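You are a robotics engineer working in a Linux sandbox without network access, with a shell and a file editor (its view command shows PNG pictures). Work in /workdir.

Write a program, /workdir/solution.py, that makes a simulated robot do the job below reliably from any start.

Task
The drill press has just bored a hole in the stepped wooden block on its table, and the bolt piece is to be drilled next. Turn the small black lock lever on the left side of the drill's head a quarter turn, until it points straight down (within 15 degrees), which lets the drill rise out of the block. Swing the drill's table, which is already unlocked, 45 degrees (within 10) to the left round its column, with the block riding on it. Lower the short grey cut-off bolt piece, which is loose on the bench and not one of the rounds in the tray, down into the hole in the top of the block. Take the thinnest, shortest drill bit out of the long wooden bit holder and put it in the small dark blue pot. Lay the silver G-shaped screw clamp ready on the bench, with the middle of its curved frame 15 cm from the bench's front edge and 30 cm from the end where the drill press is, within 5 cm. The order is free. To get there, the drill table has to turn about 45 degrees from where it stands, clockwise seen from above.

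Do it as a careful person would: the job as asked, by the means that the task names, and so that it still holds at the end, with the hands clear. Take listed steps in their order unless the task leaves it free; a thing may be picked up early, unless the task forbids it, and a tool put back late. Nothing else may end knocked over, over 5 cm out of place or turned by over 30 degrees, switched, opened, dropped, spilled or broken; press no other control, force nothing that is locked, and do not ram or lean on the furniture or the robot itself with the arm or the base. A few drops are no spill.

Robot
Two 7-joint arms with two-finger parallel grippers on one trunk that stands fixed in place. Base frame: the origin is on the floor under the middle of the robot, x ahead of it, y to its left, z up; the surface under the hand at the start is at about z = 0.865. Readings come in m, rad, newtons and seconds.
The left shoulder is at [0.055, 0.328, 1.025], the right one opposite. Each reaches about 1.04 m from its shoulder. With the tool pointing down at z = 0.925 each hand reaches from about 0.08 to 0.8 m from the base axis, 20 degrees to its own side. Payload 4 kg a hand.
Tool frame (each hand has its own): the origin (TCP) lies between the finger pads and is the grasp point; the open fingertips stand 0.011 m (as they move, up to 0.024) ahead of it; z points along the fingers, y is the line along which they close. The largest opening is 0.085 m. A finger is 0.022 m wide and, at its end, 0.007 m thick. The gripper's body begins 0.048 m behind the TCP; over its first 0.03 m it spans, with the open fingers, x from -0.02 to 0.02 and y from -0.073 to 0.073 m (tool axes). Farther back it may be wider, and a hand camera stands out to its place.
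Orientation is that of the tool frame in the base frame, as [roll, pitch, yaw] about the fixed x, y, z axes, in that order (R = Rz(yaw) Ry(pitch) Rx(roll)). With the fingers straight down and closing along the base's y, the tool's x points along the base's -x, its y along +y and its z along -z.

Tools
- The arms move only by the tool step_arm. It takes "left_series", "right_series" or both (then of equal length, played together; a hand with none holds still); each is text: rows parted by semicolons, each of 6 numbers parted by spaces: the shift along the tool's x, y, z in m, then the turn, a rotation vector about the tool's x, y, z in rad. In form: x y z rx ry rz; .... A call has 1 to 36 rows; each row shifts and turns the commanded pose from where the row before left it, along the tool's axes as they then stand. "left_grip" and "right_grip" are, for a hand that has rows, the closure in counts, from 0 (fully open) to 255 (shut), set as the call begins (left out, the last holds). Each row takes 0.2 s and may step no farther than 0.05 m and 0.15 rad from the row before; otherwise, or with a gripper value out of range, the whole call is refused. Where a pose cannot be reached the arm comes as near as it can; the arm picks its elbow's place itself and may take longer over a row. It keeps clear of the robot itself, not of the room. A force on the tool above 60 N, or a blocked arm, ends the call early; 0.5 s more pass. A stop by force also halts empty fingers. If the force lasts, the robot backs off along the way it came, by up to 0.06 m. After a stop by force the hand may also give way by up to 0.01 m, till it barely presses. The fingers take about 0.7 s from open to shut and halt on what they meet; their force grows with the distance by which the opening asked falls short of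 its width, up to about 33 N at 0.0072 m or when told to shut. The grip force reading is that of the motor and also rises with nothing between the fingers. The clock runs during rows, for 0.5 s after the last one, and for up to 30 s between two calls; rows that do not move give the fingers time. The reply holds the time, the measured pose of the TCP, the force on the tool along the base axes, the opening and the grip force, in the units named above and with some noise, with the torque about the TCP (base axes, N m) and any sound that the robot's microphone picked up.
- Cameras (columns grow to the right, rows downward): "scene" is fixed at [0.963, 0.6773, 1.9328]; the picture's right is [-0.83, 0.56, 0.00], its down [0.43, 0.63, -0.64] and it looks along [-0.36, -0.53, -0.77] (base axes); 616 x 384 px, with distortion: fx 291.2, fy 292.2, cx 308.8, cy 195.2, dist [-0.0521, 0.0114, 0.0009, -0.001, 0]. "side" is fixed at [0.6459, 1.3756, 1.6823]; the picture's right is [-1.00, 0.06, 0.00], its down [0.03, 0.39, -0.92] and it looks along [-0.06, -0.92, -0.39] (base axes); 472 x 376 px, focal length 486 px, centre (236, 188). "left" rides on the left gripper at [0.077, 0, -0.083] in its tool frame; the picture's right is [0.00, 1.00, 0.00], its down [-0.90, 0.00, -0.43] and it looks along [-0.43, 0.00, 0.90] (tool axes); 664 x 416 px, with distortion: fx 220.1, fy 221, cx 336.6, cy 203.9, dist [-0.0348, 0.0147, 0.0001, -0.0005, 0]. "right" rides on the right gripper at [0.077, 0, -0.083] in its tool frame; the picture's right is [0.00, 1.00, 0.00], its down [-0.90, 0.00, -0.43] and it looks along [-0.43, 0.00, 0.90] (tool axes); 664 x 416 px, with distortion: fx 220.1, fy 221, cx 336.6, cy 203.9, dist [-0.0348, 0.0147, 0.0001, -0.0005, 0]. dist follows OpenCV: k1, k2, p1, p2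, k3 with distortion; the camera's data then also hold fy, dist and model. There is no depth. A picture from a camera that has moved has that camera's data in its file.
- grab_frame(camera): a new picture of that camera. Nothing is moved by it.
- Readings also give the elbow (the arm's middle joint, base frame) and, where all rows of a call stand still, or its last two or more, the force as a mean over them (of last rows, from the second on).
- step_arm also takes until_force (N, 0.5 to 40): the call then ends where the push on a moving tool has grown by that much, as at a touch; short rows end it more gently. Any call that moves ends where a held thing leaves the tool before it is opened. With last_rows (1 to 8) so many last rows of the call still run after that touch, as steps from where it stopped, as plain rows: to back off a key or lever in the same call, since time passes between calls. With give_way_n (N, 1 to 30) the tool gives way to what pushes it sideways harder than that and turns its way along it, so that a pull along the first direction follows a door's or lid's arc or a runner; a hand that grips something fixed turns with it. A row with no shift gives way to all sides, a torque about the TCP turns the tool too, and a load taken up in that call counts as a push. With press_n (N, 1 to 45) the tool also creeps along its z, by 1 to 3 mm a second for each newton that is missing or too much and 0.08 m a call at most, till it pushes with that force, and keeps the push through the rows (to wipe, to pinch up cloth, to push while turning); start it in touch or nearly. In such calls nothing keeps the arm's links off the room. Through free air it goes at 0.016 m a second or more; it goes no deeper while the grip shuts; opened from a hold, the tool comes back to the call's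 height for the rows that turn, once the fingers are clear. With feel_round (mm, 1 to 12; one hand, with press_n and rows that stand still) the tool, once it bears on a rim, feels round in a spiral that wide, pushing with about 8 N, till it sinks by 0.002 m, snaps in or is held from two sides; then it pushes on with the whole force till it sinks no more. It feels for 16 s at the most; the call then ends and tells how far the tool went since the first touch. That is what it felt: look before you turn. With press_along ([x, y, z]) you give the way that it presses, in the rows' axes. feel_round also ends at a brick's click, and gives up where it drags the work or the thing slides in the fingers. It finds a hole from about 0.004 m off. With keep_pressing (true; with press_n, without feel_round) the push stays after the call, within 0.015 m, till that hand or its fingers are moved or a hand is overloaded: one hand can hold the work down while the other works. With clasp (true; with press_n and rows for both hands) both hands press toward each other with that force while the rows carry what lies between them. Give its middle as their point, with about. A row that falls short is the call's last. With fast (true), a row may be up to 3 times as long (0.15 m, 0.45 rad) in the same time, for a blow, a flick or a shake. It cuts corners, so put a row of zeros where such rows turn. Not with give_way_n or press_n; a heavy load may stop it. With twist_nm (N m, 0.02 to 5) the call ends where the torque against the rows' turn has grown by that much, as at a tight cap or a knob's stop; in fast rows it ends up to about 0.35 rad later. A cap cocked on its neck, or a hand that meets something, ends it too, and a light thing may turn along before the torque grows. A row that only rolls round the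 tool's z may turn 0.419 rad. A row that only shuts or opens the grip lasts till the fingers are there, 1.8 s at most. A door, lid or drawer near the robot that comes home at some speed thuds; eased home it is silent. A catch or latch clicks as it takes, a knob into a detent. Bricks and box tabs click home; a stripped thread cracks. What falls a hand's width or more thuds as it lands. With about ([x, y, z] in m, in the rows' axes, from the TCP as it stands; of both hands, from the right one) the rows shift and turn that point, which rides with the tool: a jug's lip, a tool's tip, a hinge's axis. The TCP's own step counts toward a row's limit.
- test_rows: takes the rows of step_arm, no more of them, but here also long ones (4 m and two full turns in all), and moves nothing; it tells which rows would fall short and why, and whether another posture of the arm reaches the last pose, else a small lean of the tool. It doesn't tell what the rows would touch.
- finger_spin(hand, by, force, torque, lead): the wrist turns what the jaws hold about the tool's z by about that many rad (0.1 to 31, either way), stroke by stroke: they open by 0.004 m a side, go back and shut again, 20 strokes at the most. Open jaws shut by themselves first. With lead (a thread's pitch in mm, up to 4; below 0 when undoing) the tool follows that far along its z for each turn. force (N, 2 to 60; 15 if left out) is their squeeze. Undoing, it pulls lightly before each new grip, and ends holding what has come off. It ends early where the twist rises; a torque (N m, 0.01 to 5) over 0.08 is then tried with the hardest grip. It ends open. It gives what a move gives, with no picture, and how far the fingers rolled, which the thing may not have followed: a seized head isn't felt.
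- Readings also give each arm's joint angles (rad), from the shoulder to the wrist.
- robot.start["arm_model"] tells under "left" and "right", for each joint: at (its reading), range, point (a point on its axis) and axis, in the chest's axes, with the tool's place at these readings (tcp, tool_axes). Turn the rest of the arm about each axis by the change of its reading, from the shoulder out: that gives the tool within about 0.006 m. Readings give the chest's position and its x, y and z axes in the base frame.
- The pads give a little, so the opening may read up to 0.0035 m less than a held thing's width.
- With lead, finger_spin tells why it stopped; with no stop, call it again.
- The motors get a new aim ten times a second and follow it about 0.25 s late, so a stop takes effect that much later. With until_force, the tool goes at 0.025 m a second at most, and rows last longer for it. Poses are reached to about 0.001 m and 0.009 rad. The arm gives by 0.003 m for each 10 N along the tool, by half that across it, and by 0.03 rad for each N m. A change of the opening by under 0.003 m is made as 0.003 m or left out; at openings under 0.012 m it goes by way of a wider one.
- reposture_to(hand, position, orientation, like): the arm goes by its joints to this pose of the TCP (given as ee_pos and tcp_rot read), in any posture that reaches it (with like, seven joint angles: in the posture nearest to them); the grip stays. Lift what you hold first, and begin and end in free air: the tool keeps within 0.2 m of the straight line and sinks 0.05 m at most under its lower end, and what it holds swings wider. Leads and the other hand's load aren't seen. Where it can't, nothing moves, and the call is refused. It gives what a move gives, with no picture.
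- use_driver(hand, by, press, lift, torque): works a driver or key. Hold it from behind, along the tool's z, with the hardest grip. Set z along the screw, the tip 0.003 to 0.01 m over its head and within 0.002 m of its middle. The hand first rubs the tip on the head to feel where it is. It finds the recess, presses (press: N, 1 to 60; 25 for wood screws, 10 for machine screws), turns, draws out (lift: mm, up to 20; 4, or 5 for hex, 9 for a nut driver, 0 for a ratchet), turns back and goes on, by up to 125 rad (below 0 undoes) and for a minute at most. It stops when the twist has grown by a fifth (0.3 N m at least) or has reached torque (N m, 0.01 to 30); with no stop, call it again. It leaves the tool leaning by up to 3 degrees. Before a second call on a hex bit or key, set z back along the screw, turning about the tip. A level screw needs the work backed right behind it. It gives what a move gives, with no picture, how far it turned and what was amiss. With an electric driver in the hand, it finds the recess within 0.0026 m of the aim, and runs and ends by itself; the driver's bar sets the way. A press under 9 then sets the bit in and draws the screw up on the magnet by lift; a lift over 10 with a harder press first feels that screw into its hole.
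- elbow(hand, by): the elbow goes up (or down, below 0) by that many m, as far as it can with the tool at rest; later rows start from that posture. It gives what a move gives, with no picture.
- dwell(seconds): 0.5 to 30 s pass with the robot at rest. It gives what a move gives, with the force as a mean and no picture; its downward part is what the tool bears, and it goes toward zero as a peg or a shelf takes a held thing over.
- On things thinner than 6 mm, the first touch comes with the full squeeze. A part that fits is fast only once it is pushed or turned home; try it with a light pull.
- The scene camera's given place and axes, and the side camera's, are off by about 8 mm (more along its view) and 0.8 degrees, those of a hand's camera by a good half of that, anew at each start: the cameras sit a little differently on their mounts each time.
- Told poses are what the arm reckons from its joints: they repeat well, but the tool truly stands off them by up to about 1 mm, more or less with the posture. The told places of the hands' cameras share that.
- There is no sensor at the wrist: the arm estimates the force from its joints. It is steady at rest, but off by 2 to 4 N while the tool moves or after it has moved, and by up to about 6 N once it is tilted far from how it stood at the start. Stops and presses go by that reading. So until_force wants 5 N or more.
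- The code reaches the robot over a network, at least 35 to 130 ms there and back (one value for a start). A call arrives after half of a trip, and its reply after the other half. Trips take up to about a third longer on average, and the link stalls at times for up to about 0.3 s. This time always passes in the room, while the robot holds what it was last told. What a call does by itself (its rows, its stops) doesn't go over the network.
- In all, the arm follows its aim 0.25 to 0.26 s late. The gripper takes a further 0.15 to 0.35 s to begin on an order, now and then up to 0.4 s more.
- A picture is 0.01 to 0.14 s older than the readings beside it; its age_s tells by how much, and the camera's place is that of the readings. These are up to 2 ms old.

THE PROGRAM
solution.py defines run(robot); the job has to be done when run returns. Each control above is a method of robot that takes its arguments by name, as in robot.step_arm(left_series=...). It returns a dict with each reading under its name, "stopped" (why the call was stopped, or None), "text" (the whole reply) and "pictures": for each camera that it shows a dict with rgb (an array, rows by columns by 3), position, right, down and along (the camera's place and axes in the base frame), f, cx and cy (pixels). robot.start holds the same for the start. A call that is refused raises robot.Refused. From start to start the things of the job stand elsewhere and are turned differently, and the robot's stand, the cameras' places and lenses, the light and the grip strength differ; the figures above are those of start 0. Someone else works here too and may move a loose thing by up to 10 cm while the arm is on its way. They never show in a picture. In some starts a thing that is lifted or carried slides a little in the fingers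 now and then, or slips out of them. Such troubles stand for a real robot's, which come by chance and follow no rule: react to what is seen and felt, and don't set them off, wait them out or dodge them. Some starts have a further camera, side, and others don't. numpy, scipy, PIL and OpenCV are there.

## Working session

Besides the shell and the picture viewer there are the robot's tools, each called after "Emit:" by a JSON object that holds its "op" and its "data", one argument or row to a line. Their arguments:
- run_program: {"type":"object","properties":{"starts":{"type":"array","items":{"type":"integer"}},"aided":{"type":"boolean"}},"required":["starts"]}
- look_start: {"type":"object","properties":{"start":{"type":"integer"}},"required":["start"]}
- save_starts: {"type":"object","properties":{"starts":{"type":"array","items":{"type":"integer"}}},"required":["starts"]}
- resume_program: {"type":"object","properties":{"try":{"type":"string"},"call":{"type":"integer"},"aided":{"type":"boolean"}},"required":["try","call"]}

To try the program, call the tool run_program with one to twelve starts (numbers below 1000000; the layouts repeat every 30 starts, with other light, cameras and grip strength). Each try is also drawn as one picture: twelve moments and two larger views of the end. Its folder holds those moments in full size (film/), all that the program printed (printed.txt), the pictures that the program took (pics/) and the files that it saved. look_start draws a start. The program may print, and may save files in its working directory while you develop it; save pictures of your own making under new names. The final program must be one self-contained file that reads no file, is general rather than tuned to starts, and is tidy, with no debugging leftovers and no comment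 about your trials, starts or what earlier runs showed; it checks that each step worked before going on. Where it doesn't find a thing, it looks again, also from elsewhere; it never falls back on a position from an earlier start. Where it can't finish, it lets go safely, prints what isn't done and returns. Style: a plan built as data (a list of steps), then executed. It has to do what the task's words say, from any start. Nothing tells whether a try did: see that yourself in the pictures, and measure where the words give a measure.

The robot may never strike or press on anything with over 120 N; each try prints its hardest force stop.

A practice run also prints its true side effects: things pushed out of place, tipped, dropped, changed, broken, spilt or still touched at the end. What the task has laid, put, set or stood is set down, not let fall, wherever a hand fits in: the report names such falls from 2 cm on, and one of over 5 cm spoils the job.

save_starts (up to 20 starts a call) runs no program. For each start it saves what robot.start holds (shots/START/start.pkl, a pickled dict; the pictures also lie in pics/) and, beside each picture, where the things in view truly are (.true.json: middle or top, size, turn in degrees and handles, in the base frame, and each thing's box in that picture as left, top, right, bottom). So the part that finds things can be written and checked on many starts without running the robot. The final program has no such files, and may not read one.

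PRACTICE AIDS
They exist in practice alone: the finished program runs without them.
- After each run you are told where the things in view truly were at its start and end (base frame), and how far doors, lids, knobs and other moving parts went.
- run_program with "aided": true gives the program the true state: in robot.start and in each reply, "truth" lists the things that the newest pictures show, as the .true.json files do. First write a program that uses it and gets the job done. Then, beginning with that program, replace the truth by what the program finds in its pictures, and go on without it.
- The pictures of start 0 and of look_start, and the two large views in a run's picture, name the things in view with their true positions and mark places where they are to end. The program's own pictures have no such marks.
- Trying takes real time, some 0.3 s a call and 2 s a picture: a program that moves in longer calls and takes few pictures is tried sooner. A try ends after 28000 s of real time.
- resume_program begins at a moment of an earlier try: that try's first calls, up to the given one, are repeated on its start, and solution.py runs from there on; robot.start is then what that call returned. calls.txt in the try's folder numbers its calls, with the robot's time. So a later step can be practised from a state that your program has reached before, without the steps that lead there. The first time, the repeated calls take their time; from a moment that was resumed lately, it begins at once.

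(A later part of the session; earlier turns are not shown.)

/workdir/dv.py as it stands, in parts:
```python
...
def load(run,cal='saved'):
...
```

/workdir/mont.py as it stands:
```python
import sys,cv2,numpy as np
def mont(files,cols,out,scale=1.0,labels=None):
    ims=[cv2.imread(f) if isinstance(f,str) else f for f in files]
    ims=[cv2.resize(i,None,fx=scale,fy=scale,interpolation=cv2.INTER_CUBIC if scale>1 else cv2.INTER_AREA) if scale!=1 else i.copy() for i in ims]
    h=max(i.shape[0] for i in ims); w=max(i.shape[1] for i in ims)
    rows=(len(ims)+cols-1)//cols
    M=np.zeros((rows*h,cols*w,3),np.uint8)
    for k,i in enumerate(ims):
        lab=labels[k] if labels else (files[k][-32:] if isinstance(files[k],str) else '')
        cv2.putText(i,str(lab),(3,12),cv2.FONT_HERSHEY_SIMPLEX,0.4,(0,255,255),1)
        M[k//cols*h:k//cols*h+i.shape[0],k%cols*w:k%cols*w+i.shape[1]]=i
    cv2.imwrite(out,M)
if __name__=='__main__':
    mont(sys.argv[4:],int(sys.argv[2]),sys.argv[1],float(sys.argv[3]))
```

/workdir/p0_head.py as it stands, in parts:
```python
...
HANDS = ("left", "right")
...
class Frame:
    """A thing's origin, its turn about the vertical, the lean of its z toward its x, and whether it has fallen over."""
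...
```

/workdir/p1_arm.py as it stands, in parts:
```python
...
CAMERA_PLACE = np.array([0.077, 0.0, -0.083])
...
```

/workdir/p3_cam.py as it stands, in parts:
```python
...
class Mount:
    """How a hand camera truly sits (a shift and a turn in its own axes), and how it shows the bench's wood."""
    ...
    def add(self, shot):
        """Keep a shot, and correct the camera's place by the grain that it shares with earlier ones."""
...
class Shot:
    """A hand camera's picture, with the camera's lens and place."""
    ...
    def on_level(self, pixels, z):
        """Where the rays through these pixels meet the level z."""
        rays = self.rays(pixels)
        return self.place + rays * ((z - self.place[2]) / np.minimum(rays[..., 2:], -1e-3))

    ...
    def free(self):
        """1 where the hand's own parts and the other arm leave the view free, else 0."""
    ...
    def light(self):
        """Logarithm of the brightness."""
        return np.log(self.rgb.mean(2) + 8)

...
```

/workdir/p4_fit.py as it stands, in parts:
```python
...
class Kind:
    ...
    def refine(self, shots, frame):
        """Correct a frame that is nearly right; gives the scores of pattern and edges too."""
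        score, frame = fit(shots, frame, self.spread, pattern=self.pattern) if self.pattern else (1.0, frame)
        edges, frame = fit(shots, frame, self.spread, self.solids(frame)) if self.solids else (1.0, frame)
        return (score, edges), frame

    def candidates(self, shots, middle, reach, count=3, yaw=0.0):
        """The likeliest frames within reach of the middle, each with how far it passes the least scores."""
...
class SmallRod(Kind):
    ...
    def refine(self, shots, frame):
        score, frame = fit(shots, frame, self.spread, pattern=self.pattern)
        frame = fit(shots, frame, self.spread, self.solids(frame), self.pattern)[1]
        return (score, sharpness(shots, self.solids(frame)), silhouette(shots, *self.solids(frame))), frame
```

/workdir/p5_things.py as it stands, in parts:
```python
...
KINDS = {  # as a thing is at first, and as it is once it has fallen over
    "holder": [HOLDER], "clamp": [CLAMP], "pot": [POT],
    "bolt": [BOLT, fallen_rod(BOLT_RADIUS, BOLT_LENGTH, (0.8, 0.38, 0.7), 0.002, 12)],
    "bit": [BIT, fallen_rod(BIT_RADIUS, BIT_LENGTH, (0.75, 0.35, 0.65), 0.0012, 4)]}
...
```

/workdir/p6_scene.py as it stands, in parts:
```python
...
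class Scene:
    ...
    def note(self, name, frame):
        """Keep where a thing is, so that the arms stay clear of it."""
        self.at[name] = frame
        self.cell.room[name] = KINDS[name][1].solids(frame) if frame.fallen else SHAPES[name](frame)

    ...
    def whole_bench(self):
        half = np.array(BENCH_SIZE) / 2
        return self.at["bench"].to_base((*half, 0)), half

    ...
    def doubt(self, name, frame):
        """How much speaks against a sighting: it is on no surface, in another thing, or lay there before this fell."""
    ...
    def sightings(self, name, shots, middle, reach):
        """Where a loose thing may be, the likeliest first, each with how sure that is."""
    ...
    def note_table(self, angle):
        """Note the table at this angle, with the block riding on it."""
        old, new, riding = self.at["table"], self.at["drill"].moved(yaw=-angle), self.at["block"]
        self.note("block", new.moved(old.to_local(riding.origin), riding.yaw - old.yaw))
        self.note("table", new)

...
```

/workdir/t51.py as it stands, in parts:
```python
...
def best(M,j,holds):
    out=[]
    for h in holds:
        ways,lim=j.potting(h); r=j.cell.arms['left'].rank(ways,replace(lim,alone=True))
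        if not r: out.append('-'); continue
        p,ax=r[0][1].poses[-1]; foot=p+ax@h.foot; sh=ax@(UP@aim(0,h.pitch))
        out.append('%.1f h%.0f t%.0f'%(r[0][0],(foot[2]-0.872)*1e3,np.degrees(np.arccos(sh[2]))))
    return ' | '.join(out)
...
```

View /workdir/v.png

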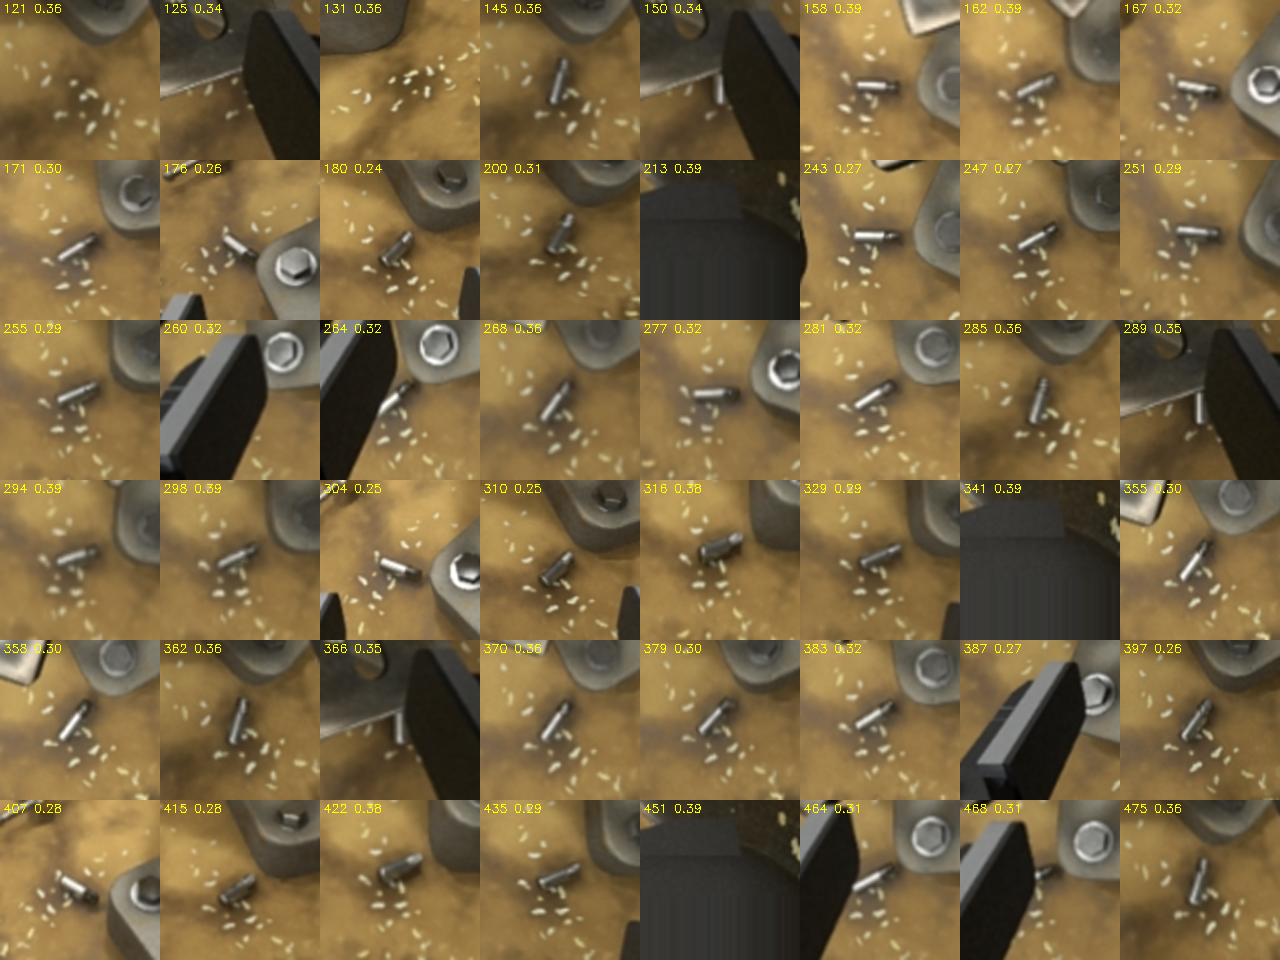

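```bash
cd /workdir && cat p1_arm.py p2_cell.py; cat dv.py
```

```text
# ---------------------------------------------------------------- arms

FULL_OPENING = 0.085
PACE = 0.035
CAMERA_PLACE = np.array([0.077, 0.0, -0.083])
CAMERA_TILT = 25.5
HAND_BALLS = np.array([  # x, y, z in tool axes, radius
    [0, 0, -0.080, 0.034], [0, 0, -0.112, 0.041], [0, 0, -0.150, 0.044], [0, 0, -0.195, 0.048],
    [0, 0, -0.250, 0.060], [0.086, 0.006, -0.098, 0.022], [0.086, -0.006, -0.098, 0.022],
    [0.062, 0.026, -0.152, 0.028], [0.062, -0.026, -0.152, 0.028],
    [-0.036, 0.010, -0.097, 0.021], [-0.036, -0.010, -0.097, 0.021],
    [-0.036, 0.010, -0.117, 0.021], [-0.036, -0.010, -0.117, 0.021]])
FINGER_BALLS, LINK_BALLS = 6, 10
DETOURS = ((0, 0, 0), (0.08, 0.02, 0), (0.18, 0.05, 0), (0, 0.12, 0), (0.08, 0.24, 0), (0, 0, 0.1))  # up, home, back


def fingertip_reach(opening):
    """How far the fingertips stand ahead of the TCP."""
    return 0.024 - 0.013 * (opening / FULL_OPENING) ** 2


def hand_balls(opening):
    """Balls that cover the hand, those of the fingers first."""
    half, tip = opening / 2, fingertip_reach(opening)
    finger = np.array([[0, half + 0.003, tip - 0.010, 0.011], [0, half + 0.005, tip - 0.028, 0.012],
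                       [0, half + 0.016, tip - 0.050, 0.019], [0, 0.044 + 0.25 * half, -0.064, 0.022]])
    both = np.stack([finger, finger * [1, -1, 1, 1]], 1).reshape(-1, 4)
    return np.vstack([both, HAND_BALLS])


class Chain:
    """Kinematics of one arm, for many postures at a time."""

    def __init__(self, start, hand):
        model = start["arm_model"][hand]
        origin, axes = np.array(start["chest position"]), np.array(start["chest axes"])
        self.at = np.array(model["at"])
        self.low, self.high = np.array(model["range"]).T
        self.points = origin + np.array(model["point"] + [model["tcp"]]) @ axes
        self.axes = unit(np.array(model["axis"]) @ axes)
        self.tool = Rotation.from_matrix((np.array(model["tool_axes"]) @ axes).T).as_matrix()
        self.cross = np.array([np.cross(axis, -np.eye(3)) for axis in self.axes])
        lengths = norm(np.diff(self.points, axis=0))
        self.arm_length, self.hand_length = lengths[1:5].sum(), lengths[5:].sum()

    def slack(self, place, axes):
        """How much farther the wrist could be from the shoulder than it is in this pose."""
        return self.arm_length - norm(place - self.hand_length * axes[..., 2] - self.points[1])

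    def forward(self, q):
        """Points on the joints' axes and the TCP, the joints' axes, and the tool's axes."""
        change = np.atleast_2d(q) - self.at
        rotation = np.tile(np.eye(3), (len(change), 1, 1))
        points, axes = [np.tile(self.points[0], (len(change), 1))], []
        for i, cross in enumerate(self.cross):
            angle = change[:, i, None, None]
            axes.append(rotation @ self.axes[i])
            rotation = rotation @ (np.eye(3) + np.sin(angle) * cross + (1 - np.cos(angle)) * (cross @ cross))
            points.append(points[-1] + rotation @ (self.points[i + 1] - self.points[i]))
        return np.stack(points, 1), np.stack(axes, 1), rotation @ self.tool

    def solve(self, place, axes, q, rounds):
        """Least-norm inverse kinematics from the postures q; also gives what is left to go."""
        for done in range(rounds + 1):
            points, joint_axes, tool = self.forward(q)
            swing = Rotation.from_matrix(axes @ np.swapaxes(tool, 1, 2)).as_rotvec()
            error = np.hstack([place - points[:, 7], 0.3 * swing])
            if done == rounds:
                return q, norm(error)
            rates = np.concatenate([np.cross(joint_axes, points[:, 7:] - points[:, :7]), 0.3 * joint_axes], 2)
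            damping = (2e-5 + 0.1 * norm(error) ** 2)[:, None, None] * np.eye(6)
            step = rates @ np.linalg.solve(np.swapaxes(rates, 1, 2) @ rates + damping, error[..., None])
            q = np.clip(q + step[..., 0], self.low + 0.04, self.high - 0.04)

    def follow(self, q, place, axes, steps):
        """Postures along straight tool paths from q to these poses, and whether they get there."""
        points, _, tool = self.forward(q)
        swing = turn_between(tool, axes)
        path, reached = [], np.ones(len(q), bool)
        for part in np.linspace(0, 1, steps + 1)[1:]:
            q, left = self.solve(points[:, 7] + part * (place - points[:, 7]), tool @ turn(part * swing), q, 4)
            reached &= (left < 0.001) & (np.delete(np.minimum(q - self.low, self.high - q), 3, 1).min(1) > 0.06)
            path.append(q)
        return np.stack(path, 1), reached

    def balls(self, q, opening):
        """Centres and radii of balls that cover the hand and the moving links."""
        points, axes, tool = self.forward(q)
        hand = hand_balls(opening)
        shoulder, elbow, wrist = points[:, 1], points[:, 3], points[:, 5]
        links = [(wrist + side * 0.025 * axes[:, 5], 0.058) for side in (-1, 1)]
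        links += [(wrist + part * (elbow - wrist), 0.065) for part in (0.25, 0.5, 0.75)]
        links += [(elbow + side * 0.025 * axes[:, 3], 0.07) for side in (-1, 1)]
        links += [(elbow + part * (shoulder - elbow), 0.07) for part in (0.2, 0.4, 0.6)]
        centres = points[:, 7:] + hand[:, :3] @ np.swapaxes(tool, 1, 2)
        return (np.concatenate([centres, np.stack([c for c, _ in links], 1)], 1),
                np.r_[hand[:, 3], [r for _, r in links]])


@dataclass
class Way:
    """One way to do a move: a first pose, further poses joined by straight lines, and a cost."""
    poses: list
    cost: float = 0.0
    note: object = None


@dataclass(eq=False)
class Hold:
    """How a thing sits in the fingers. Its foot and the balls that cover it are given in the tool's axes.

    The thing stands as it should when the hand has this pitch. Each of the grasps that give this
    hold is the foot's place and the hand's azimuth in the thing's own frame, the hand's tilt, and a cost.
    The pace is the longest row by which the thing may be carried.
    """
    name: str
    width: float
    foot: np.ndarray
    pitch: float
    balls: np.ndarray
    grasps: list
    cost: float = 0.0
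    pace: float = PACE

    opening = property(lambda self: self.width + 0.022)  # of the fingers, as they come to take the thing
    can_stand = property(lambda self: self.pitch >= 0)  # whether the hand stays over the thing's foot when it stands

    def pose(self, point, azimuth, tilt=0.0):
        """The tool's pose that has the thing's foot at this point."""
        axes = aim(azimuth, self.pitch + tilt)
        return point - axes @ self.foot, axes


@dataclass
class Limits:
    """The fingers' opening along a way, what they and their load may touch, what they hold, the least gap,
    the poses that the arm should be able to go on to, and whether the other arm is out of the way by then."""
    opening: float = None
    touch: tuple = ()
    hold: Hold = None
    margin: float = 0.004
    onward: tuple = ()
    alone: bool = False


class Arm:
    """One arm: plans postures that keep clear of the room's solids, and carries them out."""

    def __init__(self, cell, hand):
        self.cell, self.hand = cell, hand
        self.chain = Chain(cell.robot.start, hand)
        self.side = 1.0 if hand == "left" else -1.0
        self.shoulder = self.chain.points[1]
        self.hold = None
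        self.random = np.random.default_rng(0)
        self.mount = Mount()

    def read(self, name):
        return np.array(self.cell.reading[f"{self.hand}_{name}"], float)

    q = property(lambda self: self.read("joint angles"))
    place = property(lambda self: self.read("ee_pos"))
    axes = property(lambda self: Rotation.from_euler("xyz", self.read("tcp_rot")).as_matrix())
    opening = property(lambda self: float(self.read("grip_width")))
    other = property(lambda self: self.cell.arms[HANDS[self.hand == "left"]])
    foot = property(lambda self: self.place + self.axes @ self.hold.foot)
    has_slipped = property(lambda self: self.hold is not None and self.opening < self.hold.width / 2)

    def clearance(self, q, limits=Limits()):
        """Least gap between the arm in these postures and the room or the other arm."""
        shape, q = q.shape[:-1], q.reshape(-1, 7)
        hold = limits.hold or self.hold
        load = hold.balls if hold else np.zeros((0, 4))
        centres, radii = self.chain.balls(q, self.opening if limits.opening is None else limits.opening)
        points, _, tool = self.chain.forward(q)
        centres = np.concatenate([points[:, 7:] + load[:, :3] @ np.swapaxes(tool, 1, 2), centres], 1)
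        radii = np.r_[load[:, 3], radii]
        parts = {name: slice(len(load) + FINGER_BALLS, None) for name in limits.touch}
        parts.update({"tools": slice(-LINK_BALLS, None), self.hand: slice(2 - LINK_BALLS)})
        gap = np.full(len(q), 0.1)
        for name, solids in self.cell.room.items():
            part = parts.get(name, slice(None))
            for solid in solids:
                gap = np.minimum(gap, (solid.distance(centres[:, part]) - radii[part]).min(1))
        for centre, radius in () if limits.alone else self.other.body():
            gap = np.minimum(gap, (norm(centres - centre) - radii).min(1) - radius - 0.02)
        return gap.reshape(shape)

    def body(self):
        centres, radii = self.chain.balls(self.q, self.opening)
        return list(zip(centres[0], radii))

    def strain(self, path):
        """Cost of paths for nearing the joints' ends, a straight wrist or a twisted arm."""
        room = np.minimum(path - self.chain.low, self.chain.high - path)
        room[..., 3] = np.minimum(3 * (path[..., 3] - self.chain.low[3]), 2 * (self.chain.high[3] - path[..., 3]))
        cost = 4 * np.maximum(0.4 - room, 0).sum(-1) + np.maximum(0.25 - np.abs(path[..., 5]), 0)
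        cost += 0.08 * (path[..., [0, 2, 4, 6]] ** 2).sum(-1)
        return cost.max(1) + 0.3 * np.abs(np.diff(path, axis=1, prepend=path[:, :1])).max((1, 2))

    def seeds(self, places):
        """Random elbow-up postures that face these places."""
        q = np.array([0, 0.5, 0, 1.6, 0, 0.4, 0]) + self.random.normal(size=(len(places), 7)) * [
            0.4, 0.3, 0.7, 0.2, 0.9, 0.8, 1.0]
        q[:, 0] += np.radians(bearing(places - self.shoulder)) * self.chain.axes[0, 2]
        return np.clip(q, self.chain.low + 0.1, self.chain.high - 0.1)

    def trace(self, q, courses):
        """Postures along straight lines from each of q through its own list of poses, and whether they get there."""
        path, good = np.broadcast_to(q, (len(courses), 7))[:, None], np.ones(len(courses), bool)
        for poses in zip(*courses):
            places, axes = map(np.array, zip(*poses))
            points, _, tool = self.chain.forward(path[:, -1])
            swings = norm(turn_between(tool, axes))
            length = max(norm(places - points[:, 7]).max() / 0.025, swings.max() / 0.12)
            leg, reached = self.chain.follow(path[:, -1], places, axes, int(min(length, 22)) + 1)
            path, good = np.concatenate([path, leg], 1), good & reached & (swings < 2.7)
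        return path, good

    def price(self, q, ways, limits):
        """What it costs to go each way from its own first posture; infinite where it can't be done."""
        path, good = self.trace(q, [way.poses[1:] for way in ways])
        gap = np.full(len(ways), -1.0)
        if good.any():
            gap[good] = self.clearance(path[good], limits).min(1)
        cost = self.strain(path) + 60 * np.maximum(0.025 - gap, 0) + [way.cost for way in ways]
        good = gap > limits.margin
        if limits.onward and good.any():
            ahead, gets_there = self.trace(path[good, -1], [limits.onward] * good.sum())
            cost[good] += np.where(gets_there, 0.3 * self.strain(ahead), 4)
        return np.where(good, cost, np.inf)

    def rate(self, ways, limits):
        """For each way that this arm can go, in whatever posture, its cost, itself and its first posture."""
        tries = int(np.clip(400 // len(ways), 6, 40))
        places, axes = (np.repeat(part, tries, 0) for part in zip(*(way.poses[0] for way in ways)))
        q = self.seeds(places)
        q[::tries] = self.q
        q, left = self.chain.solve(places, axes, q, 25)
        which, q = np.flatnonzero(left < 0.001) // tries, q[left < 0.001]
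        if not len(q):
            return []
        cost = self.price(q, [ways[k] for k in which], limits) + 0.25 * np.abs(q - self.q).max(1)
        best = {}
        for i in np.argsort(cost)[:np.isfinite(cost).sum()]:
            best.setdefault(which[i], (float(cost[i]), ways[which[i]], q[i]))
        return list(best.values())

    def rank(self, ways, limits):
        """The few best ways, rated."""
        ways = [way for way in ways if all(self.chain.slack(*pose) > 0 for pose in way.poses)]
        ways, best = sorted(ways, key=lambda way: way.cost), []
        for first in range(0, len(ways), 50):
            if best and best[0][0] < ways[first].cost + 0.6:
                break
            best = sorted(best + self.rate(ways[first:first + 50], limits), key=lambda rated: rated[0])[:6]
        return best

    def detours(self, pose):
        """The pose itself, then poses above it, nearer to the shoulder and back along the fingers."""
        place, axes = pose
        home = unit(at_height(self.shoulder - place, 0))
        return [(place + up * UP + back * home - out * axes[:, 2], axes) for up, back, out in DETOURS]

    def keeps_clear(self, path, margin):
        """Whether paths keep this gap, or near their ends as much of it as they can; also gives their gaps."""
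        gap = self.clearance(path)
        tcp = self.chain.forward(path.reshape(-1, 7))[0][:, 7].reshape(len(path), -1, 3)
        ramps = [gap[:, [end]] + 0.2 * norm(tcp - tcp[:, [end]]) - 0.003 for end in (0, -1)]
        return (gap >= np.minimum(margin, np.minimum(*ramps))).all(1), gap

    def trip(self, ways, limits, detours):
        """The cheapest clear course of straight lines from here into one of the ways: its cost, poses and way."""
        trips = [([leave, enter, way.poses[0]], way) for way in ways for leave, enter in
                 product(self.detours((self.place, self.axes))[:detours], self.detours(way.poses[0])[:detours])]
        lead, good = self.trace(self.q, [course for course, _ in trips])
        trips, lead = [trip for trip, reached in zip(trips, good) if reached], lead[good]
        if not trips:
            return np.inf, None, None
        clear, gap = self.keeps_clear(lead, 0.012)
        length = [norm(np.diff([self.place] + [place for place, _ in course], axis=0)).sum() for course, _ in trips]
        cost = self.price(lead[:, -1], [way for _, way in trips], limits) + 0.3 * self.strain(lead)
        cost += np.array(length) + 40 * np.maximum(np.minimum(gap[:, [0, -1]].min(1), 0.04) - gap.min(1), 0)
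        cost[~clear] = np.inf
        return cost.min(), *trips[cost.argmin()]

    def swing_is_clear(self, first, second):
        """Whether the joints can run straight from one posture to another."""
< truncated lines 291-292 >
... path = first + parts * (second - first)
        tcp = self.chain.forward(path)[0][:, 7]
        return (norm(tcp - tcp[0] - parts * (tcp[-1] - tcp[0])).max() < 0.16
                and tcp[:, 2].min() > min(tcp[0, 2], tcp[-1, 2]) - 0.035 and self.keeps_clear(path[None], 0.07)[0][0])

    def route(self, goal):
        """Postures that lead from here to the goal by clear swings of the joints, or none."""
        here = self.q
        if self.swing_is_clear(here, goal):
            return [goal]
        parts = self.random.uniform(size=(1200, 1))
        spread = self.random.normal(size=(1200, 7)) * self.random.uniform(0.1, 0.7, (1200, 1))
        stops = np.clip(here + parts * (goal - here) + spread, self.chain.low + 0.2, self.chain.high - 0.2)
        nodes = np.vstack([here, goal, stops[self.clearance(stops) > 0.085][:100]])
        lengths = norm(nodes[:, None] - nodes) + 0.8
        checked = set()
        for _ in range(400):
            before = dijkstra(lengths, indices=1, return_predecessors=True)[1]
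            if before[0] < 0:
                break
            chain = [0]
            while chain[-1] != 1:
                chain.append(before[chain[-1]])
            for a, b in zip(chain, chain[1:]):
                if (a, b) not in checked and not self.swing_is_clear(nodes[a], nodes[b]):
                    lengths[a, b] = lengths[b, a] = 0
                    break
                checked.add((a, b))
            else:
                return list(nodes[chain[1:]])
        return []

    def swing(self, posture):
        """Go to a posture by the joints; False if the robot refuses."""
        points, _, tool = self.chain.forward(posture)
        orientation = Rotation.from_matrix(tool[0]).as_euler("xyz")
        try:
            reply = self.cell.call("reposture_to", hand=self.hand, position=points[0, 7].tolist(),
                                   orientation=orientation.tolist(), like=posture.tolist())
        except self.cell.robot.Refused:
            return False
        if reply["stopped"]:
            raise Trouble(f"the {self.hand} arm was stopped: {reply['stopped']}")
        return True

    def reposture(self, ways, limits):
        """Draw back into free air, and there swing the joints to a posture that suits one of the ways."""
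        exits = self.detours((self.place, self.axes))
        path, good = self.trace(self.q, [[pose] for pose in exits])
        clear, gap = self.keeps_clear(path, 0.012)
        self.glide(exits[np.where(good & clear, gap[:, -1], -1).argmax()], contact=True)
        entries = [Way([pose, *way.poses], way.cost) for way in ways for pose in self.detours(way.poses[0])[1:]]
        postures = [(cost - 30 * self.clearance(q[None])[0], q) for cost, _, q in self.rank(entries, limits)]
        for _, posture in sorted(postures, key=lambda pair: pair[0])[:3]:
            stops = self.route(posture)
            if stops and all(self.swing(stop) for stop in stops):
                return

    def reach(self, ways, limits):
        """Go to the first pose of the best of these ways that can be got to, and give that way."""
        for leeway in (6.0 if self.hold else 2.5, 6.0, 30.0, 30.0):
            ranked = self.rank(ways, limits)
            if not ranked:
                continue
            best = [way for _, way, _ in ranked]
            for detours, extra in ((1, 1.2), (len(DETOURS), leeway)):
                cost, course, way = self.trip(best, limits, detours)
                if cost < ranked[0][0] + extra:
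                    with suppress(NoWay):
                        for pose in course:
                            if pose is course[-1] or norm(pose[0] - self.place) > 0.004:
                                self.glide(pose)
                        return way
                    break
            else:
                self.reposture(best, limits)
        raise NoWay(f"the {self.hand} arm finds no clear way")

    def step(self, rows, opening=None, **options):
        options[f"{self.hand}_series"] = ";".join(" ".join(f"{v:.5f}" for v in row) for row in rows)
        if opening is not None:
            options[f"{self.hand}_grip"] = int(round(255 * np.clip(1 - opening / FULL_OPENING, 0, 1)))
        return self.cell.call("step_arm", **options)

    def glide(self, *poses, pace=PACE, contact=False, **options):
        """Move the tool in straight lines through the poses, by at most pace in a row; True if nothing stopped it.

        Unless contact is expected, falling short of the last pose is trouble.
        """
        place, axes, rows = self.place, self.axes, []
        pace = min(pace, self.hold.pace) if self.hold else pace
        for goal, goal_axes in poses:
            swing = turn_between(axes, goal_axes)
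            count = int(max(norm(goal - place) / pace, norm(swing) / min(0.13, 5 * pace))) + 1
            rows += [np.r_[(goal - place) @ axes @ turn(swing * k / count), swing] / count for k in range(count)]
            place, axes = goal, goal_axes
        for first in range(0, len(rows), 36):
            stopped = self.step(rows[first:first + 36], **options)["stopped"]
            if stopped:
                break
        if self.hold and "left the tool" in (stopped or ""):
            return self.glide(poses[-1], pace=pace, contact=contact, **options)
        if not contact and (norm(self.place - place) > 0.012 or norm(turn_between(self.axes, axes)) > 0.08):
            raise Trouble(f"the {self.hand} arm was stopped: {stopped}") if stopped else NoWay("a pose is out of reach")
        return not stopped

    def shift(self, by, **options):
        return self.glide((self.place + by, self.axes), contact=True, **options)

    def feel(self, pose, force, pace=0.004):
        """Move slowly to a pose, or till something is touched; gives how far the tool still is from it."""
        self.glide(pose, pace=pace, contact=True, until_force=force)
        return norm(self.place - pose[0])

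    def grip(self, opening):
        """Set the fingers' opening, and give the opening that they come to."""
        if abs(self.opening - opening) > 0.002 or not opening:
            self.step([np.zeros(6)], opening)
        return self.opening

    def look(self):
        """A new picture from this hand's camera."""
        self.cell.call("dwell", seconds=0.5)
        picture = self.cell.call("grab_frame", camera=self.hand)["pictures"][self.hand]
        shot = Shot(picture, self.mount, (self.place, self.axes), self.opening, self.other.body())
        self.mount.add(shot)
        return shot

    def observe(self, ways):
        self.reach(ways, VIEWING)
        if not self.hold:
            self.grip(FULL_OPENING)
        return self.look()


VIEWING = Limits(FULL_OPENING, margin=0.02)


def vantages(target, distance, azimuth, pitch, leeway=1.0):
    """Ways to get a hand's camera to see the target from about this distance, along about this direction."""
    ways = []
    for scale, aside, steeper in product((1, 0.85, 1.2, 1.45), both_ways(15, 35, 60), (0, -12, 12, 25)):
        sight = azimuth + leeway * aside, pitch + leeway * steeper
        axes = aim(sight[0], sight[1] - CAMERA_TILT + 6)
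        camera = target - scale * distance * aim(*sight)[:, 2]
        cost = 4 * abs(scale - 1) + abs(aside) / 30 + abs(steeper) / 14
        ways.append(Way([(camera - axes @ CAMERA_PLACE, axes)], cost))
    return ways


class Cell:
    """The robot, its newest readings, and the solids that its arms keep clear of."""

    def __init__(self, robot):
        self.robot = robot
        self.reading = robot.start
        self.arms = {hand: Arm(self, hand) for hand in HANDS}
        self.parked = set()
        self.room = {hand: [rod(Frame(at_height(arm.chain.points[0], 0)), 0.06, 0, arm.shoulder[2] + 0.06)]
                     for hand, arm in self.arms.items()}
        trunk = Frame(np.zeros(3))
        self.room["mast"] = [rod(trunk.moved((-0.02, 0, 0)), 0.045, 0, 1.8),
                             Solid(trunk, (-0.13, -0.13, 1.56), (0.16, 0.13, 1.85))]

    def call(self, control, **arguments):
        reply = getattr(self.robot, control)(**arguments)
        if "t" in reply:
            self.reading = reply
        for arm in self.arms.values():
            if arm.has_slipped:
                raise Trouble(f"the {arm.hold.name} slipped out of the fingers")
        return reply

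    def park(self, arm):
        """Get an arm out to its own side, clear of the bench and of the other arm's work."""
        if arm not in self.parked:
            poses = [(arm.shoulder + out * heading(arm.side * swing) + 0.15 * UP, aim(arm.side * azimuth, pitch))
                     for out, swing, azimuth, pitch in product((0.45, 0.55), (45, 55), (-10, 20, 50), (45, 70))]
            arm.reach([Way([pose]) for pose in poses], Limits(margin=0.03))
            self.parked.add(arm)

    def use(self, arm):
        """Make room for an arm to work."""
        self.park(arm.other)
        self.parked.discard(arm)
        return arm

    def cheapest(self, plans):
        """The arm and the key of the plan that suit each other best, or None.

        A plan lists pairs of ways and limits. While an arm holds something, the other one is not asked.
        """
        best, least = None, np.inf
        arms = sorted(self.arms.values(), key=lambda arm: arm in self.parked)
        arms = [arm for arm in arms if arm.hold] or arms
        for (key, plan), arm in product(plans.items(), arms):
            cost = 0.6 * (arm in self.parked)
            for ways, limits in plan:
                may_win = any(cost + way.cost < least for way in ways)
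                ranked = arm.rank(ways, replace(limits, alone=True)) if may_win else []
                cost += ranked[0][0] if ranked else np.inf
            if cost < least:
                best, least = (arm, key), cost
        return best

    def choose(self, *plan):
        """Make room for the arm that suits a plan best, and give it."""
        best = self.cheapest({None: plan})
        if not best:
            raise NoWay("neither arm finds a clear way")
        return self.use(best[0])

    def observe(self, *views):
        """A picture from each view that can be got to, by one hand if it can do them all."""
        best = self.cheapest({None: [(ways, VIEWING) for ways in views]})
        shots = []
        for ways in views:
            with suppress(NoWay):
                shots.append((self.use(best[0]) if best else self.choose((ways, VIEWING))).observe(ways))
        if not shots:
            raise NoWay("neither hand gets to a place to look from")
        return shots
import json,pickle,sys,time,os,glob
import numpy as np
for f in sorted(glob.glob('/workdir/p[0-9]_*.py')): exec(compile(open(f).read(),f,'exec'))
np.set_printoptions(precision=4,suppress=True,linewidth=200)
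from mont import mont
def load(run,cal='saved'):
    mounts={h:Mount() for h in HANDS}; out=[]
    with open(glob.glob(f'/workdir/runs/{run}*/shots.pkl')[0],'rb') as f:
        while True:
            try: r=pickle.load(f)
            except EOFError: break
            h,p,pl,ax,op=r[:5]
            s=Shot(p,mounts[h],(pl,ax),op,r[5] if len(r)>5 else ()); s.hand=h; out.append(s)
            if len(r)>5: s.truth,s.tag,s.err=r[6:9]
            if cal=='fit': mounts[h].add(s)
            else:
                if mounts[h].wood is None: mounts[h].wood=wood_tint(s)
                if len(r)>5: mounts[h].error=s.err
    return out
def bgr(s,k=1):
    im=np.clip(s.rgb if hasattr(s,'rgb') else s,0,255).astype(np.uint8)
    im=np.ascontiguousarray(im[...,::-1]) if im.ndim==3 else cv2.cvtColor(im,cv2.COLOR_GRAY2BGR)
    return cv2.resize(im,None,fx=k,fy=k,interpolation=cv2.INTER_CUBIC) if k!=1 else im
def poly(im,s,pts,k=1,col=(0,255,0),closed=False):
    pts=np.array(pts,float)
    if closed: pts=np.vstack([pts,pts[:1]])
    P=np.concatenate([np.linspace(a,b,8) for a,b in zip(pts,pts[1:])]); u=s.project(P)
    if np.abs(u).max()<1100: cv2.polylines(im,[np.round(((u+.5)*k-.5)*16).astype(np.int32)],False,col,1,cv2.LINE_AA,4)
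def wire(im,s,so,k=1,col=(0,255,0)):
    l,h,r=np.array(so.low),np.array(so.high),so.rounding; ring=[]
    for (cx,cy),a0 in zip([(h[0]-r,h[1]-r),(l[0]+r,h[1]-r),(l[0]+r,l[1]+r),(h[0]-r,l[1]+r)],(0,90,180,270)):
        ring+=[np.array([cx,cy,0])+r*heading(a0+a) for a in((0,30,60,90) if r else (0,))]
    ring=np.array(ring)
    for z in(l[2],h[2]): poly(im,s,so.frame.to_base(ring+[0,0,z]),k,col,True)
    for p in ring[::max(1,len(ring)//4)]: poly(im,s,so.frame.to_base([p+[0,0,l[2]],p+[0,0,h[2]]]),k,col)
def mark(im,s,p,k=1,col=(0,0,255),r=4):
    for u in np.atleast_2d(s.project(p)):
        if np.abs(u).max()<2000: cv2.circle(im,tuple(np.round(((u+.5)*k-.5)*16).astype(int).tolist()),int(r*16),col,1,cv2.LINE_AA,4)
def tri(obs):
    A=np.zeros((3,3));b=np.zeros(3)
    for s,u in obs:
        r=s.rays(u); M=np.eye(3)-np.outer(r,r); A+=M; b+=M@s.place
    p=np.linalg.solve(A,b); return p,[float(norm(s.project(p)-u).round(1)) for s,u in obs]
def loadpics(run,hand,mount=None,opening=0.085):
    mount=mount or Mount(); out=[]
    for f in sorted(glob.glob(f'/workdir/runs/{run}*/pics/*_{hand}.png')):
        p=json.load(open(f[:-3]+'json')); p['rgb']=cv2.imread(f)[...,::-1]; s=Shot(p,mount,None,opening); s.name=os.path.basename(f)[:3]; s.hand=hand
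        t=np.radians(25.5); M=np.array([[0,1,0],[-np.cos(t),0,-np.sin(t)],[-np.sin(t),0,np.cos(t)]]); R=s.told_axes@M
        s.tool=(s.told_place-R@CAMERA_PLACE,R); out.append(s)
    return out

def post(foot,r,h): return rod(Frame(np.array(foot,float)),r,0,h)
def dots(im,s,pts,k=1,col=(0,255,0)):
    for u in s.project(pts):
        if np.abs(u).max()<2000: cv2.circle(im,tuple(np.round(((u+.5)*k-.5)*16).astype(int).tolist()),8,col,-1,cv2.LINE_AA,4)
def crop(im,s,p,k,w,h=None):
    h=h or w; u=(s.project(p)+.5)*k; return cv2.getRectSubPix(im,(int(w*k),int(h*k)),(float(u[0]),float(u[1])))
def escore(shots,solids,screens=()):
    t=0;n=0
    for s in shots:
        try: p,nm=visible_edges(s,solids,screens)
        except Exception: continue
        if not len(p): continue
        pr=s.sample(s.edges,p)[0]; x,y=nm.T; ac=(pr*np.c_[x*x,2*x*y,y*y]).sum(1); sl=np.sqrt(np.maximum(2*ac-pr[:,0]-pr[:,2],0)); t+=(sl/(sl+.08)).sum(); n+=len(p)
    return t/max(n,1)
def dims(sets,x,make,steps=(0.002,0.001,0.0005),rng=3):
    x=np.array(x,float)
    f=lambda x: np.mean([escore(sh,*make(F,x)) for sh,F in sets])
    for st in steps:
        for i in range(len(x)):
            c=[x+np.eye(len(x))[i]*st*k for k in range(-rng,rng+1)]; v=[f(y) for y in c]; x=c[int(np.argmax(v))]
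    return x,max(v)
def shift_of(n):
    import tr; return at_height(np.array(tr.truth(n%30)['drill table']['centre'])-tr.truth(0)['drill table']['centre'],0)+np.array(tr.truth(0)['workbench']['top'])-[0.65,0.54,0.865]
def draw(s,solids,k=2,screens=()):
    im=bgr(s,k); dots(im,s,visible_edges(s,solids,screens)[0],k); return im
```

```bash
cd /workdir && mkdir -p keep && for s in 231 234; do mkdir -p keep/070_$s && cp -r runs/070_start$s/pics keep/070_$s/; done; du -sh keep; ls -la runs/*/shots.pkl 2>/dev/null | awk '{print $5, $9}' | sed 's#runs/##; s#/shots.pkl##' | awk '{printf "%s(%dM) ", $2, $1/1e6}'; nproc; free -g | head -2
```

```text
126M	keep
006_start0(9M) 007_start0(8M) 008_start0(8M) 009_start0(15M) 009_start10(14M) 009_start17(15M) 010_start0(34M) 012_start0(1M) 015_start1(28M) 015_start2(22M) 015_start3(24M) 015_start4(37M) 015_start5(25M) 015_start6(25M) 016_start0(36M) 016_start18(33M) 016_start26(33M) 017_start26(32M) 017_start7(35M) 021_start60(34M) 021_start61(16M) 021_start62(30M) 021_start63(30M) 021_start65(16M) 021_start67(30M) 021_start68(18M) 021_start70(12M) 022_start66(2M) 023_start66(3M) 024_start66(8M) 025_start66(5M) 026_start66(13M) 027_start66(16M) 028_start62(18M) 029_start62(1M) 030_start62(18M) 031_start62(18M) 032_start66(15M) 033_start64(6M) 034_start12(30M) 034_start15(37M) 037_start14(10M) 038_start14(21M) 039_start14(15M) 040_start15(1M) 041_start15(15M) 042_start13(15M) 043_start17(33M) 043_start18(34M) 043_start19(34M) 043_start22(36M) 044_start18(30M) 044_start20(30M) 044_start21(30M) 044_start23(30M) 044_start24(30M) 045_start25(30M) 045_start26(30M) 045_start27(30M) 045_start28(33M) 045_start29(30M) 046_start2(30M) 046_start4(34M) 046_start6(33M) 047_start0(21M) 047_start1(29M) 047_start3(23M) 049_start101(30M) 049_start98(34M)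 055_start0(20M) 055_start15(21M) 059_start1(21M) 059_start13(20M) 059_start20(21M) 059_start8(36M) 061_start0(26M) 061_start11(31M) 066_start212(30M) 2
               total        used        free      shared  buff/cache   available
Mem:               3           0           3           0           0           3
```

```bash
cd /workdir && cat > un.py <<'EOF'
"""rebuild the shots of an unaided try from its pics/"""
from dv import *
import dv,t52
def shots_of(d,hi=10**9):
    mounts={h:Mount() for h in HANDS}; out={}
    for f in sorted(glob.glob(d+'/pics/*.png'),key=lambda f:int(os.path.basename(f).split('_')[0])):
        n,h=os.path.basename(f)[:-4].split('_'); n=int(n)
        if h not in HANDS or n==0 or n>hi: continue
        p=json.load(open(f[:-3]+'json')); p['rgb']=cv2.imread(f)[...,::-1]
        t=np.radians(25.5); M=np.array([[0,1,0],[-np.cos(t),0,-np.sin(t)],[-np.sin(t),0,np.cos(t)]]); best=None
        for op in (0.085,0.047,0.0315,0.025,0.008,0.002):
            s=Shot(p,mounts[h],None,op); R=s.told_axes@M; s.tool=(s.told_place-R@CAMERA_PLACE,R)
            m=s.free[5:-5,5:-5]==0; v=s.light[5:-5,5:-5][m].mean()
            if best is None or v<best[0]: best=v,s
        s=best[1]; s.n=n; s.hand=h; mounts[h].add(s); out[n]=s
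    return out
EOF
cat > t54.py <<'EOF'
from un import *
S=shots_of('keep/070_234',420)
print({n:s.opening for n,s in S.items() if s.opening<0.08})
j=t52.mk(dv,24); j.note_table(45); j.note('bolt',Frame(np.array([0.295,-0.006,0.865])))
j.before['bolt']=(j.at['bolt'].origin,[s for n,s in S.items() if n<=134]); j.unsure|={'bolt','pot','clamp','bit'}
K=KINDS['bolt'][1]; T=np.array([0.546,-0.143,0.865])
for pair in ((158,162),(167,171),(176,180),(243,247),(251,255),(277,281),(304,310),(355,358),(379,383),(407,415),(187,191,196,200,204,209,213,217,222)):
    sh=[S[n] for n in pair]
    su,f=K.candidates(sh,T,0.01,1)[0]; sc,_=K.refine(sh,f)
    print(pair,'true: surplus %.2f'%su,np.round(sc,2),'doubt %.2f'%j.doubt('bolt',f),f.origin.round(3),round(f.yaw))
    a=sh[0].on_level(sh[0].centre,0.865)
    r=j.sightings('bolt',sh,*((a,0.17) if len(sh)==2 else j.whole_bench()))
    print('     ',' '.join('%.2f(d%.2f)@%s%s'%(a,j.doubt('bolt',b),b.origin.round(3),'F'*b.fallen) for a,b in r[:4]))
EOF
time python3 t54.py
```

```text
{4: 0.002, 59: 0.008, 64: 0.008, 88: 0.008, 100: 0.002, 131: 0.0315, 134: 0.002}
(158, 162) true: surplus -0.06 [0.75 0.48 0.76] doubt 0.11 [ 0.546 -0.143  0.865] 112
      -0.06(d0.18)@[ 0.584 -0.206  0.896] -0.15(d0.11)@[ 0.546 -0.144  0.865]F -0.22(d0.20)@[ 0.541 -0.139  0.865] -0.28(d0.13)@[ 0.684 -0.083  0.987]F
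(167, 171) true: surplus -0.13 [0.74 0.4  0.59] doubt 0.08 [ 0.546 -0.145  0.865] 94
      -0.18(d0.03)@[ 0.544 -0.151  0.865] -0.20(d0.17)@[ 0.68  -0.231  0.987]F -0.21(d0.08)@[ 0.546 -0.145  0.865]F -0.22(d0.14)@[ 0.674 -0.265  0.896]F
(176, 180) true: surplus -0.11 [0.7  0.39 0.65] doubt 0.12 [ 0.545 -0.142  0.865] 113
      -0.14(d0.04)@[ 0.624 -0.32   0.896] -0.15(d0.09)@[ 0.543 -0.144  0.865] -0.22(d0.12)@[ 0.545 -0.142  0.865]F -0.29(d0.24)@[0.574 0.01  0.865]F
(243, 247) true: surplus 0.08 [0.86 0.43 0.83] doubt 0.11 [ 0.546 -0.143  0.865] 119
      -0.03(d0.11)@[ 0.547 -0.143  0.865]F -0.27(d0.12)@[ 0.547 -0.143  0.865] -0.27(d0.18)@[ 0.584 -0.205  0.896] -0.35(d0.19)@[ 0.534 -0.064  0.865]F
(251, 255) true: surplus 0.04 [0.81 0.47 0.83] doubt 0.11 [ 0.546 -0.143  0.865] 114
      -0.07(d0.11)@[ 0.546 -0.143  0.865]F -0.23(d0.03)@[ 0.545 -0.148  0.865] -0.25(d0.27)@[ 0.588 -0.055  0.865]F -0.27(d0.12)@[ 0.659 -0.214  1.009]F
(277, 281) true: surplus -0.04 [0.75 0.49 0.73] doubt 0.11 [ 0.546 -0.143  0.865] 115
      -0.08(d0.18)@[ 0.682 -0.229  0.987]F -0.15(d0.08)@[ 0.547 -0.144  0.865]F -0.17(d0.13)@[ 0.582 -0.209  0.896] -0.24(d0.22)@[ 0.587 -0.053  0.865]F
(304, 310) true: surplus 0.02 [0.8  0.44 0.83] doubt 0.12 [ 0.545 -0.143  0.865] 117
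      -0.10(d0.12)@[ 0.545 -0.143  0.865]F -0.32(d0.27)@[0.575 0.011 0.865]F -0.35(d0.04)@[ 0.781 -0.14   0.865]F -0.35(d0.35)@[ 0.595 -0.279  0.896]F
(355, 358) true: surplus 0.01 [0.8  0.42 0.79] doubt 0.11 [ 0.546 -0.143  0.865] 113
      -0.02(d0.04)@[ 0.55  -0.15   0.865] -0.02(d0.19)@[ 0.585 -0.206  0.896] -0.02(d0.18)@[ 0.682 -0.228  0.987]F -0.10(d0.11)@[ 0.546 -0.143  0.865]F
(379, 383) true: surplus -0.01 [0.78 0.43 0.78] doubt 0.11 [ 0.546 -0.143  0.865] 116
      -0.13(d0.11)@[ 0.546 -0.143  0.865]F -0.17(d0.04)@[ 0.547 -0.152  0.865] -0.26(d0.16)@[ 0.582 -0.206  0.896] -0.29(d0.18)@[ 0.685 -0.23   0.987]F
(407, 415) true: surplus -0.07 [0.73 0.42 0.81] doubt 0.13 [ 0.544 -0.143  0.865] 116
      -0.14(d0.16)@[ 0.673 -0.21   0.896]F -0.19(d0.13)@[ 0.545 -0.143  0.865]F -0.35(d0.18)@[ 0.681 -0.272  0.896]F -0.37(d0.15)@[ 0.534 -0.145  0.865]
(187, 191, 196, 200, 204, 209, 213, 217, 222) true: surplus -0.21 [0.62 0.33 0.63] doubt 0.09 [ 0.547 -0.143  0.865] 107
      -0.20(d0.02)@[0.973 0.37  0.865] -0.24(d0.18)@[ 0.765 -0.122  0.987] -0.27(d0.13)@[ 0.192 -0.315  0.865]F -0.28(d0.10)@[ 0.636 -0.328  0.896]F
real	2m38.944s
user	2m43.692s
sys	0m5.910s
```

```bash
cd /workdir && python3 t53.py keep/070_231 0.3 -0.1 0.87 110 410 0.01; awk '{printf "%s:%s ", $1, substr($4,1,4)}' runs/070_start231/calls.txt | cut -c900-2900 | head -c 600
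```

```text
117r(0.73,-0.32|1.22) 121r(0.69,-0.28|1.19) 128r(0.35,-0.11|1.06) 132r(0.38,-0.13|1.01) 143r(0.73,-0.32|1.21) 147r(0.69,-0.28|1.19) 153r(0.65,-0.24|1.26) 157r(0.65,-0.24|1.26) 162r(0.59,-0.20|1.13) 166r(0.59,-0.18|1.14) 174l(0.61,-0.19|1.06) 178l(0.63,-0.21|1.00) 195r(0.73,-0.31|1.21) 200r(0.69,-0.28|1.20) 206r(0.47,-0.20|1.14) 210r(0.47,-0.18|1.14) 219r(0.50,-0.19|1.03) 222r(0.51,-0.23|0.96) 233r(0.73,-0.32|1.22) 237r(0.69,-0.28|1.19) 241r(0.47,-0.19|1.13) 246r(0.47,-0.17|1.13) 251r(0.50,-0.17|1.03) 254r(0.48,-0.14|0.96) 266r(0.73,-0.32|1.21) 270r(0.69,-0.28|1.19) 275r(0.54,-0.24|1.13) 279r(0.53,-0.22|1.14) 287r(0.57,-0.23|1.06) 290r(0.58,-0.26|1.00) 306r(0.73,-0.32|1.21) 310r(0.69,-0.28|1.19) 314r(0.48,-0.20|1.13) 318r(0.47,-0.18|1.13) 324r(0.49,-0.18|1.03) 327r(0.46,-0.15|0.96) 343r(0.73,-0.32|1.21) 347r(0.69,-0.28|1.20) 355r(0.46,-0.22|1.14) 359r(0.45,-0.20|1.13) 363r(0.45,-0.18|1.13) 367r(0.44,-0.16|1.14) 373r(0.46,-0.15|1.03) 376r(0.46,-0.12|0.96) 383r(0.72,-0.30|1.20) 398r(0.74,-0.32|1.22) 402r(0.69,-0.28|1.19) 406r(0.79,-0.13|1.18) 410r(0.80,-0.12|1.13)
0
 113:step 114:step 115:step 116:dwel 117:grab 118:step 119:step 120:dwel 121:grab 122:step 123:step 124:step 125:dwel 126:grab 127:step 128:step 129:dwel 130:grab 131:step 132:step 133:dwel 134:grab 135:step 136:step 137:dwel 138:grab 139:step 140:step 141:step 142:step 143:step 144:dwel 145:grab 146:step 147:dwel 148:grab 149:step 150:step 151:step 152:step 153:step 154:step 155:step 156:step 157:step 158:step 159:step 160:step 161:step 162:step 163:dwel 164:grab 165:step 166:step 167:dwel 168:grab 169:step 170:step 171:step 172:dwel 173:grab 174:step 175:step 176:dwel 177:grab 178:step 179:s
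```

```bash
cd /workdir && python3 - <<'EOF'
import glob,os
pics=sorted(int(os.path.basename(f).split('_')[0]) for f in glob.glob('keep/070_231/pics/*.png'))
pics=[p for p in pics if p>0]
calls=[l.split() for l in open('runs/070_start231/calls.txt')]
k=0;out=[]
for c in calls:
    t=c[3][:4]
    if t=='grab': t='PIC%d'%pics[k]; k+=1
    if 126<=int(c[0])<=345 and t!='dwel': out.append('%s:%s%s'%(c[0],c[1],'' if t=='step' else ':'+t))
print(' '.join(out))
from mont import mont
import cv2
ns=['132_right','178_left','222_right','254_right','290_right','327_right','376_right','383_right']
mont([cv2.imread(f'keep/070_231/pics/{n}.png')[150:330,230:440] for n in ns],4,'v.png',1.5,ns)
EOF
```

```text
126:266.4:PIC153 127:269.8 128:270.6 130:271.8:PIC157 131:285.5 132:286.2 134:287.4:PIC162 135:289.4 136:290.2 138:291.4:PIC166 139:300.9 140:301.8 141:303.4 142:310.2 143:311.7 145:312.8:PIC174 146:318.0 148:319.1:PIC178 149:321.7 150:323.1 151:325.3 152:327.9 153:329.3 154:330.1 155:332.7 156:334.7 157:336.1 158:337.4 159:344.4 160:345.2 161:349.4 162:352.3 164:353.5:PIC195 165:355.0 166:355.8 168:356.9:PIC200 169:366.4 170:369.8 171:372.7 173:373.9:PIC206 174:375.9 175:376.7 177:377.8:PIC210 178:384.7 179:386.8 180:392.3:repo 181:396.8:repo 182:399.6 183:400.6 185:401.7:PIC219 186:406.1 188:407.2:PIC222 189:409.1 190:410.3 191:411.8 192:413.0 193:415.1 194:417.8 195:418.5 196:420.1 198:421.3:PIC233 199:422.8 200:423.6 202:424.7:PIC237 203:435.2 204:436.0 206:437.1:PIC241 207:440.0 208:440.9 210:442.1:PIC246 211:448.5 212:453.2 213:454.0 215:455.1:PIC251 216:459.5 218:460.7:PIC254 219:462.4 220:463.8 221:465.9 222:468.6 223:470.4 224:471.6 225:474.8 226:475.6 227:477.0 229:478.1:PIC266 230:479.7 231:480.5 233:481.6:PIC270 234:492.6 235:493.3 237:494.5:PIC275 238:497.2 239:498.0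 241:499.2:PIC279 242:511.5 243:513.9 244:521.5:repo 245:524.9 246:525.6 248:526.8:PIC287 249:531.1 251:532.2:PIC290 252:534.3 253:535.5 254:538.5 255:540.7 256:542.0 257:542.8 258:545.3 259:547.5 260:549.2 261:550.6 262:552.4 263:553.2 264:554.8 266:555.9:PIC306 267:558.1 268:558.9 270:560.0:PIC310 271:570.8 272:572.3 274:573.5:PIC314 275:576.2 276:577.0 278:578.2:PIC318 279:589.0 280:594.5 281:595.3 283:596.4:PIC324 284:600.8 286:602.0:PIC327 287:603.8 288:605.2 289:607.4 290:609.9 291:613.0:repo 292:614.2 293:615.4 294:616.3 295:622.5:repo 296:626.9:repo 297:628.3 298:629.1 299:630.5 301:631.6:PIC343 302:633.0 303:633.8 305:635.0:PIC347 306:644.0 307:649.1:repo 308:653.6:repo 309:655.1 310:655.8 312:657.0:PIC355 313:660.2 314:661.0 316:662.1:PIC359 317:669.6 318:670.4 320:671.6:PIC363 321:674.0 322:674.8 324:675.9:PIC367 325:682.7 326:688.6 327:690.0 329:691.1:PIC373 330:695.4 332:696.6:PIC376 333:698.4 334:699.7 335:701.9 336:706.9 337:707.7 339:708.8:PIC383 340:711.3 341:713.3 342:721.1 343:728.9 344:736.7 345:737.5
```

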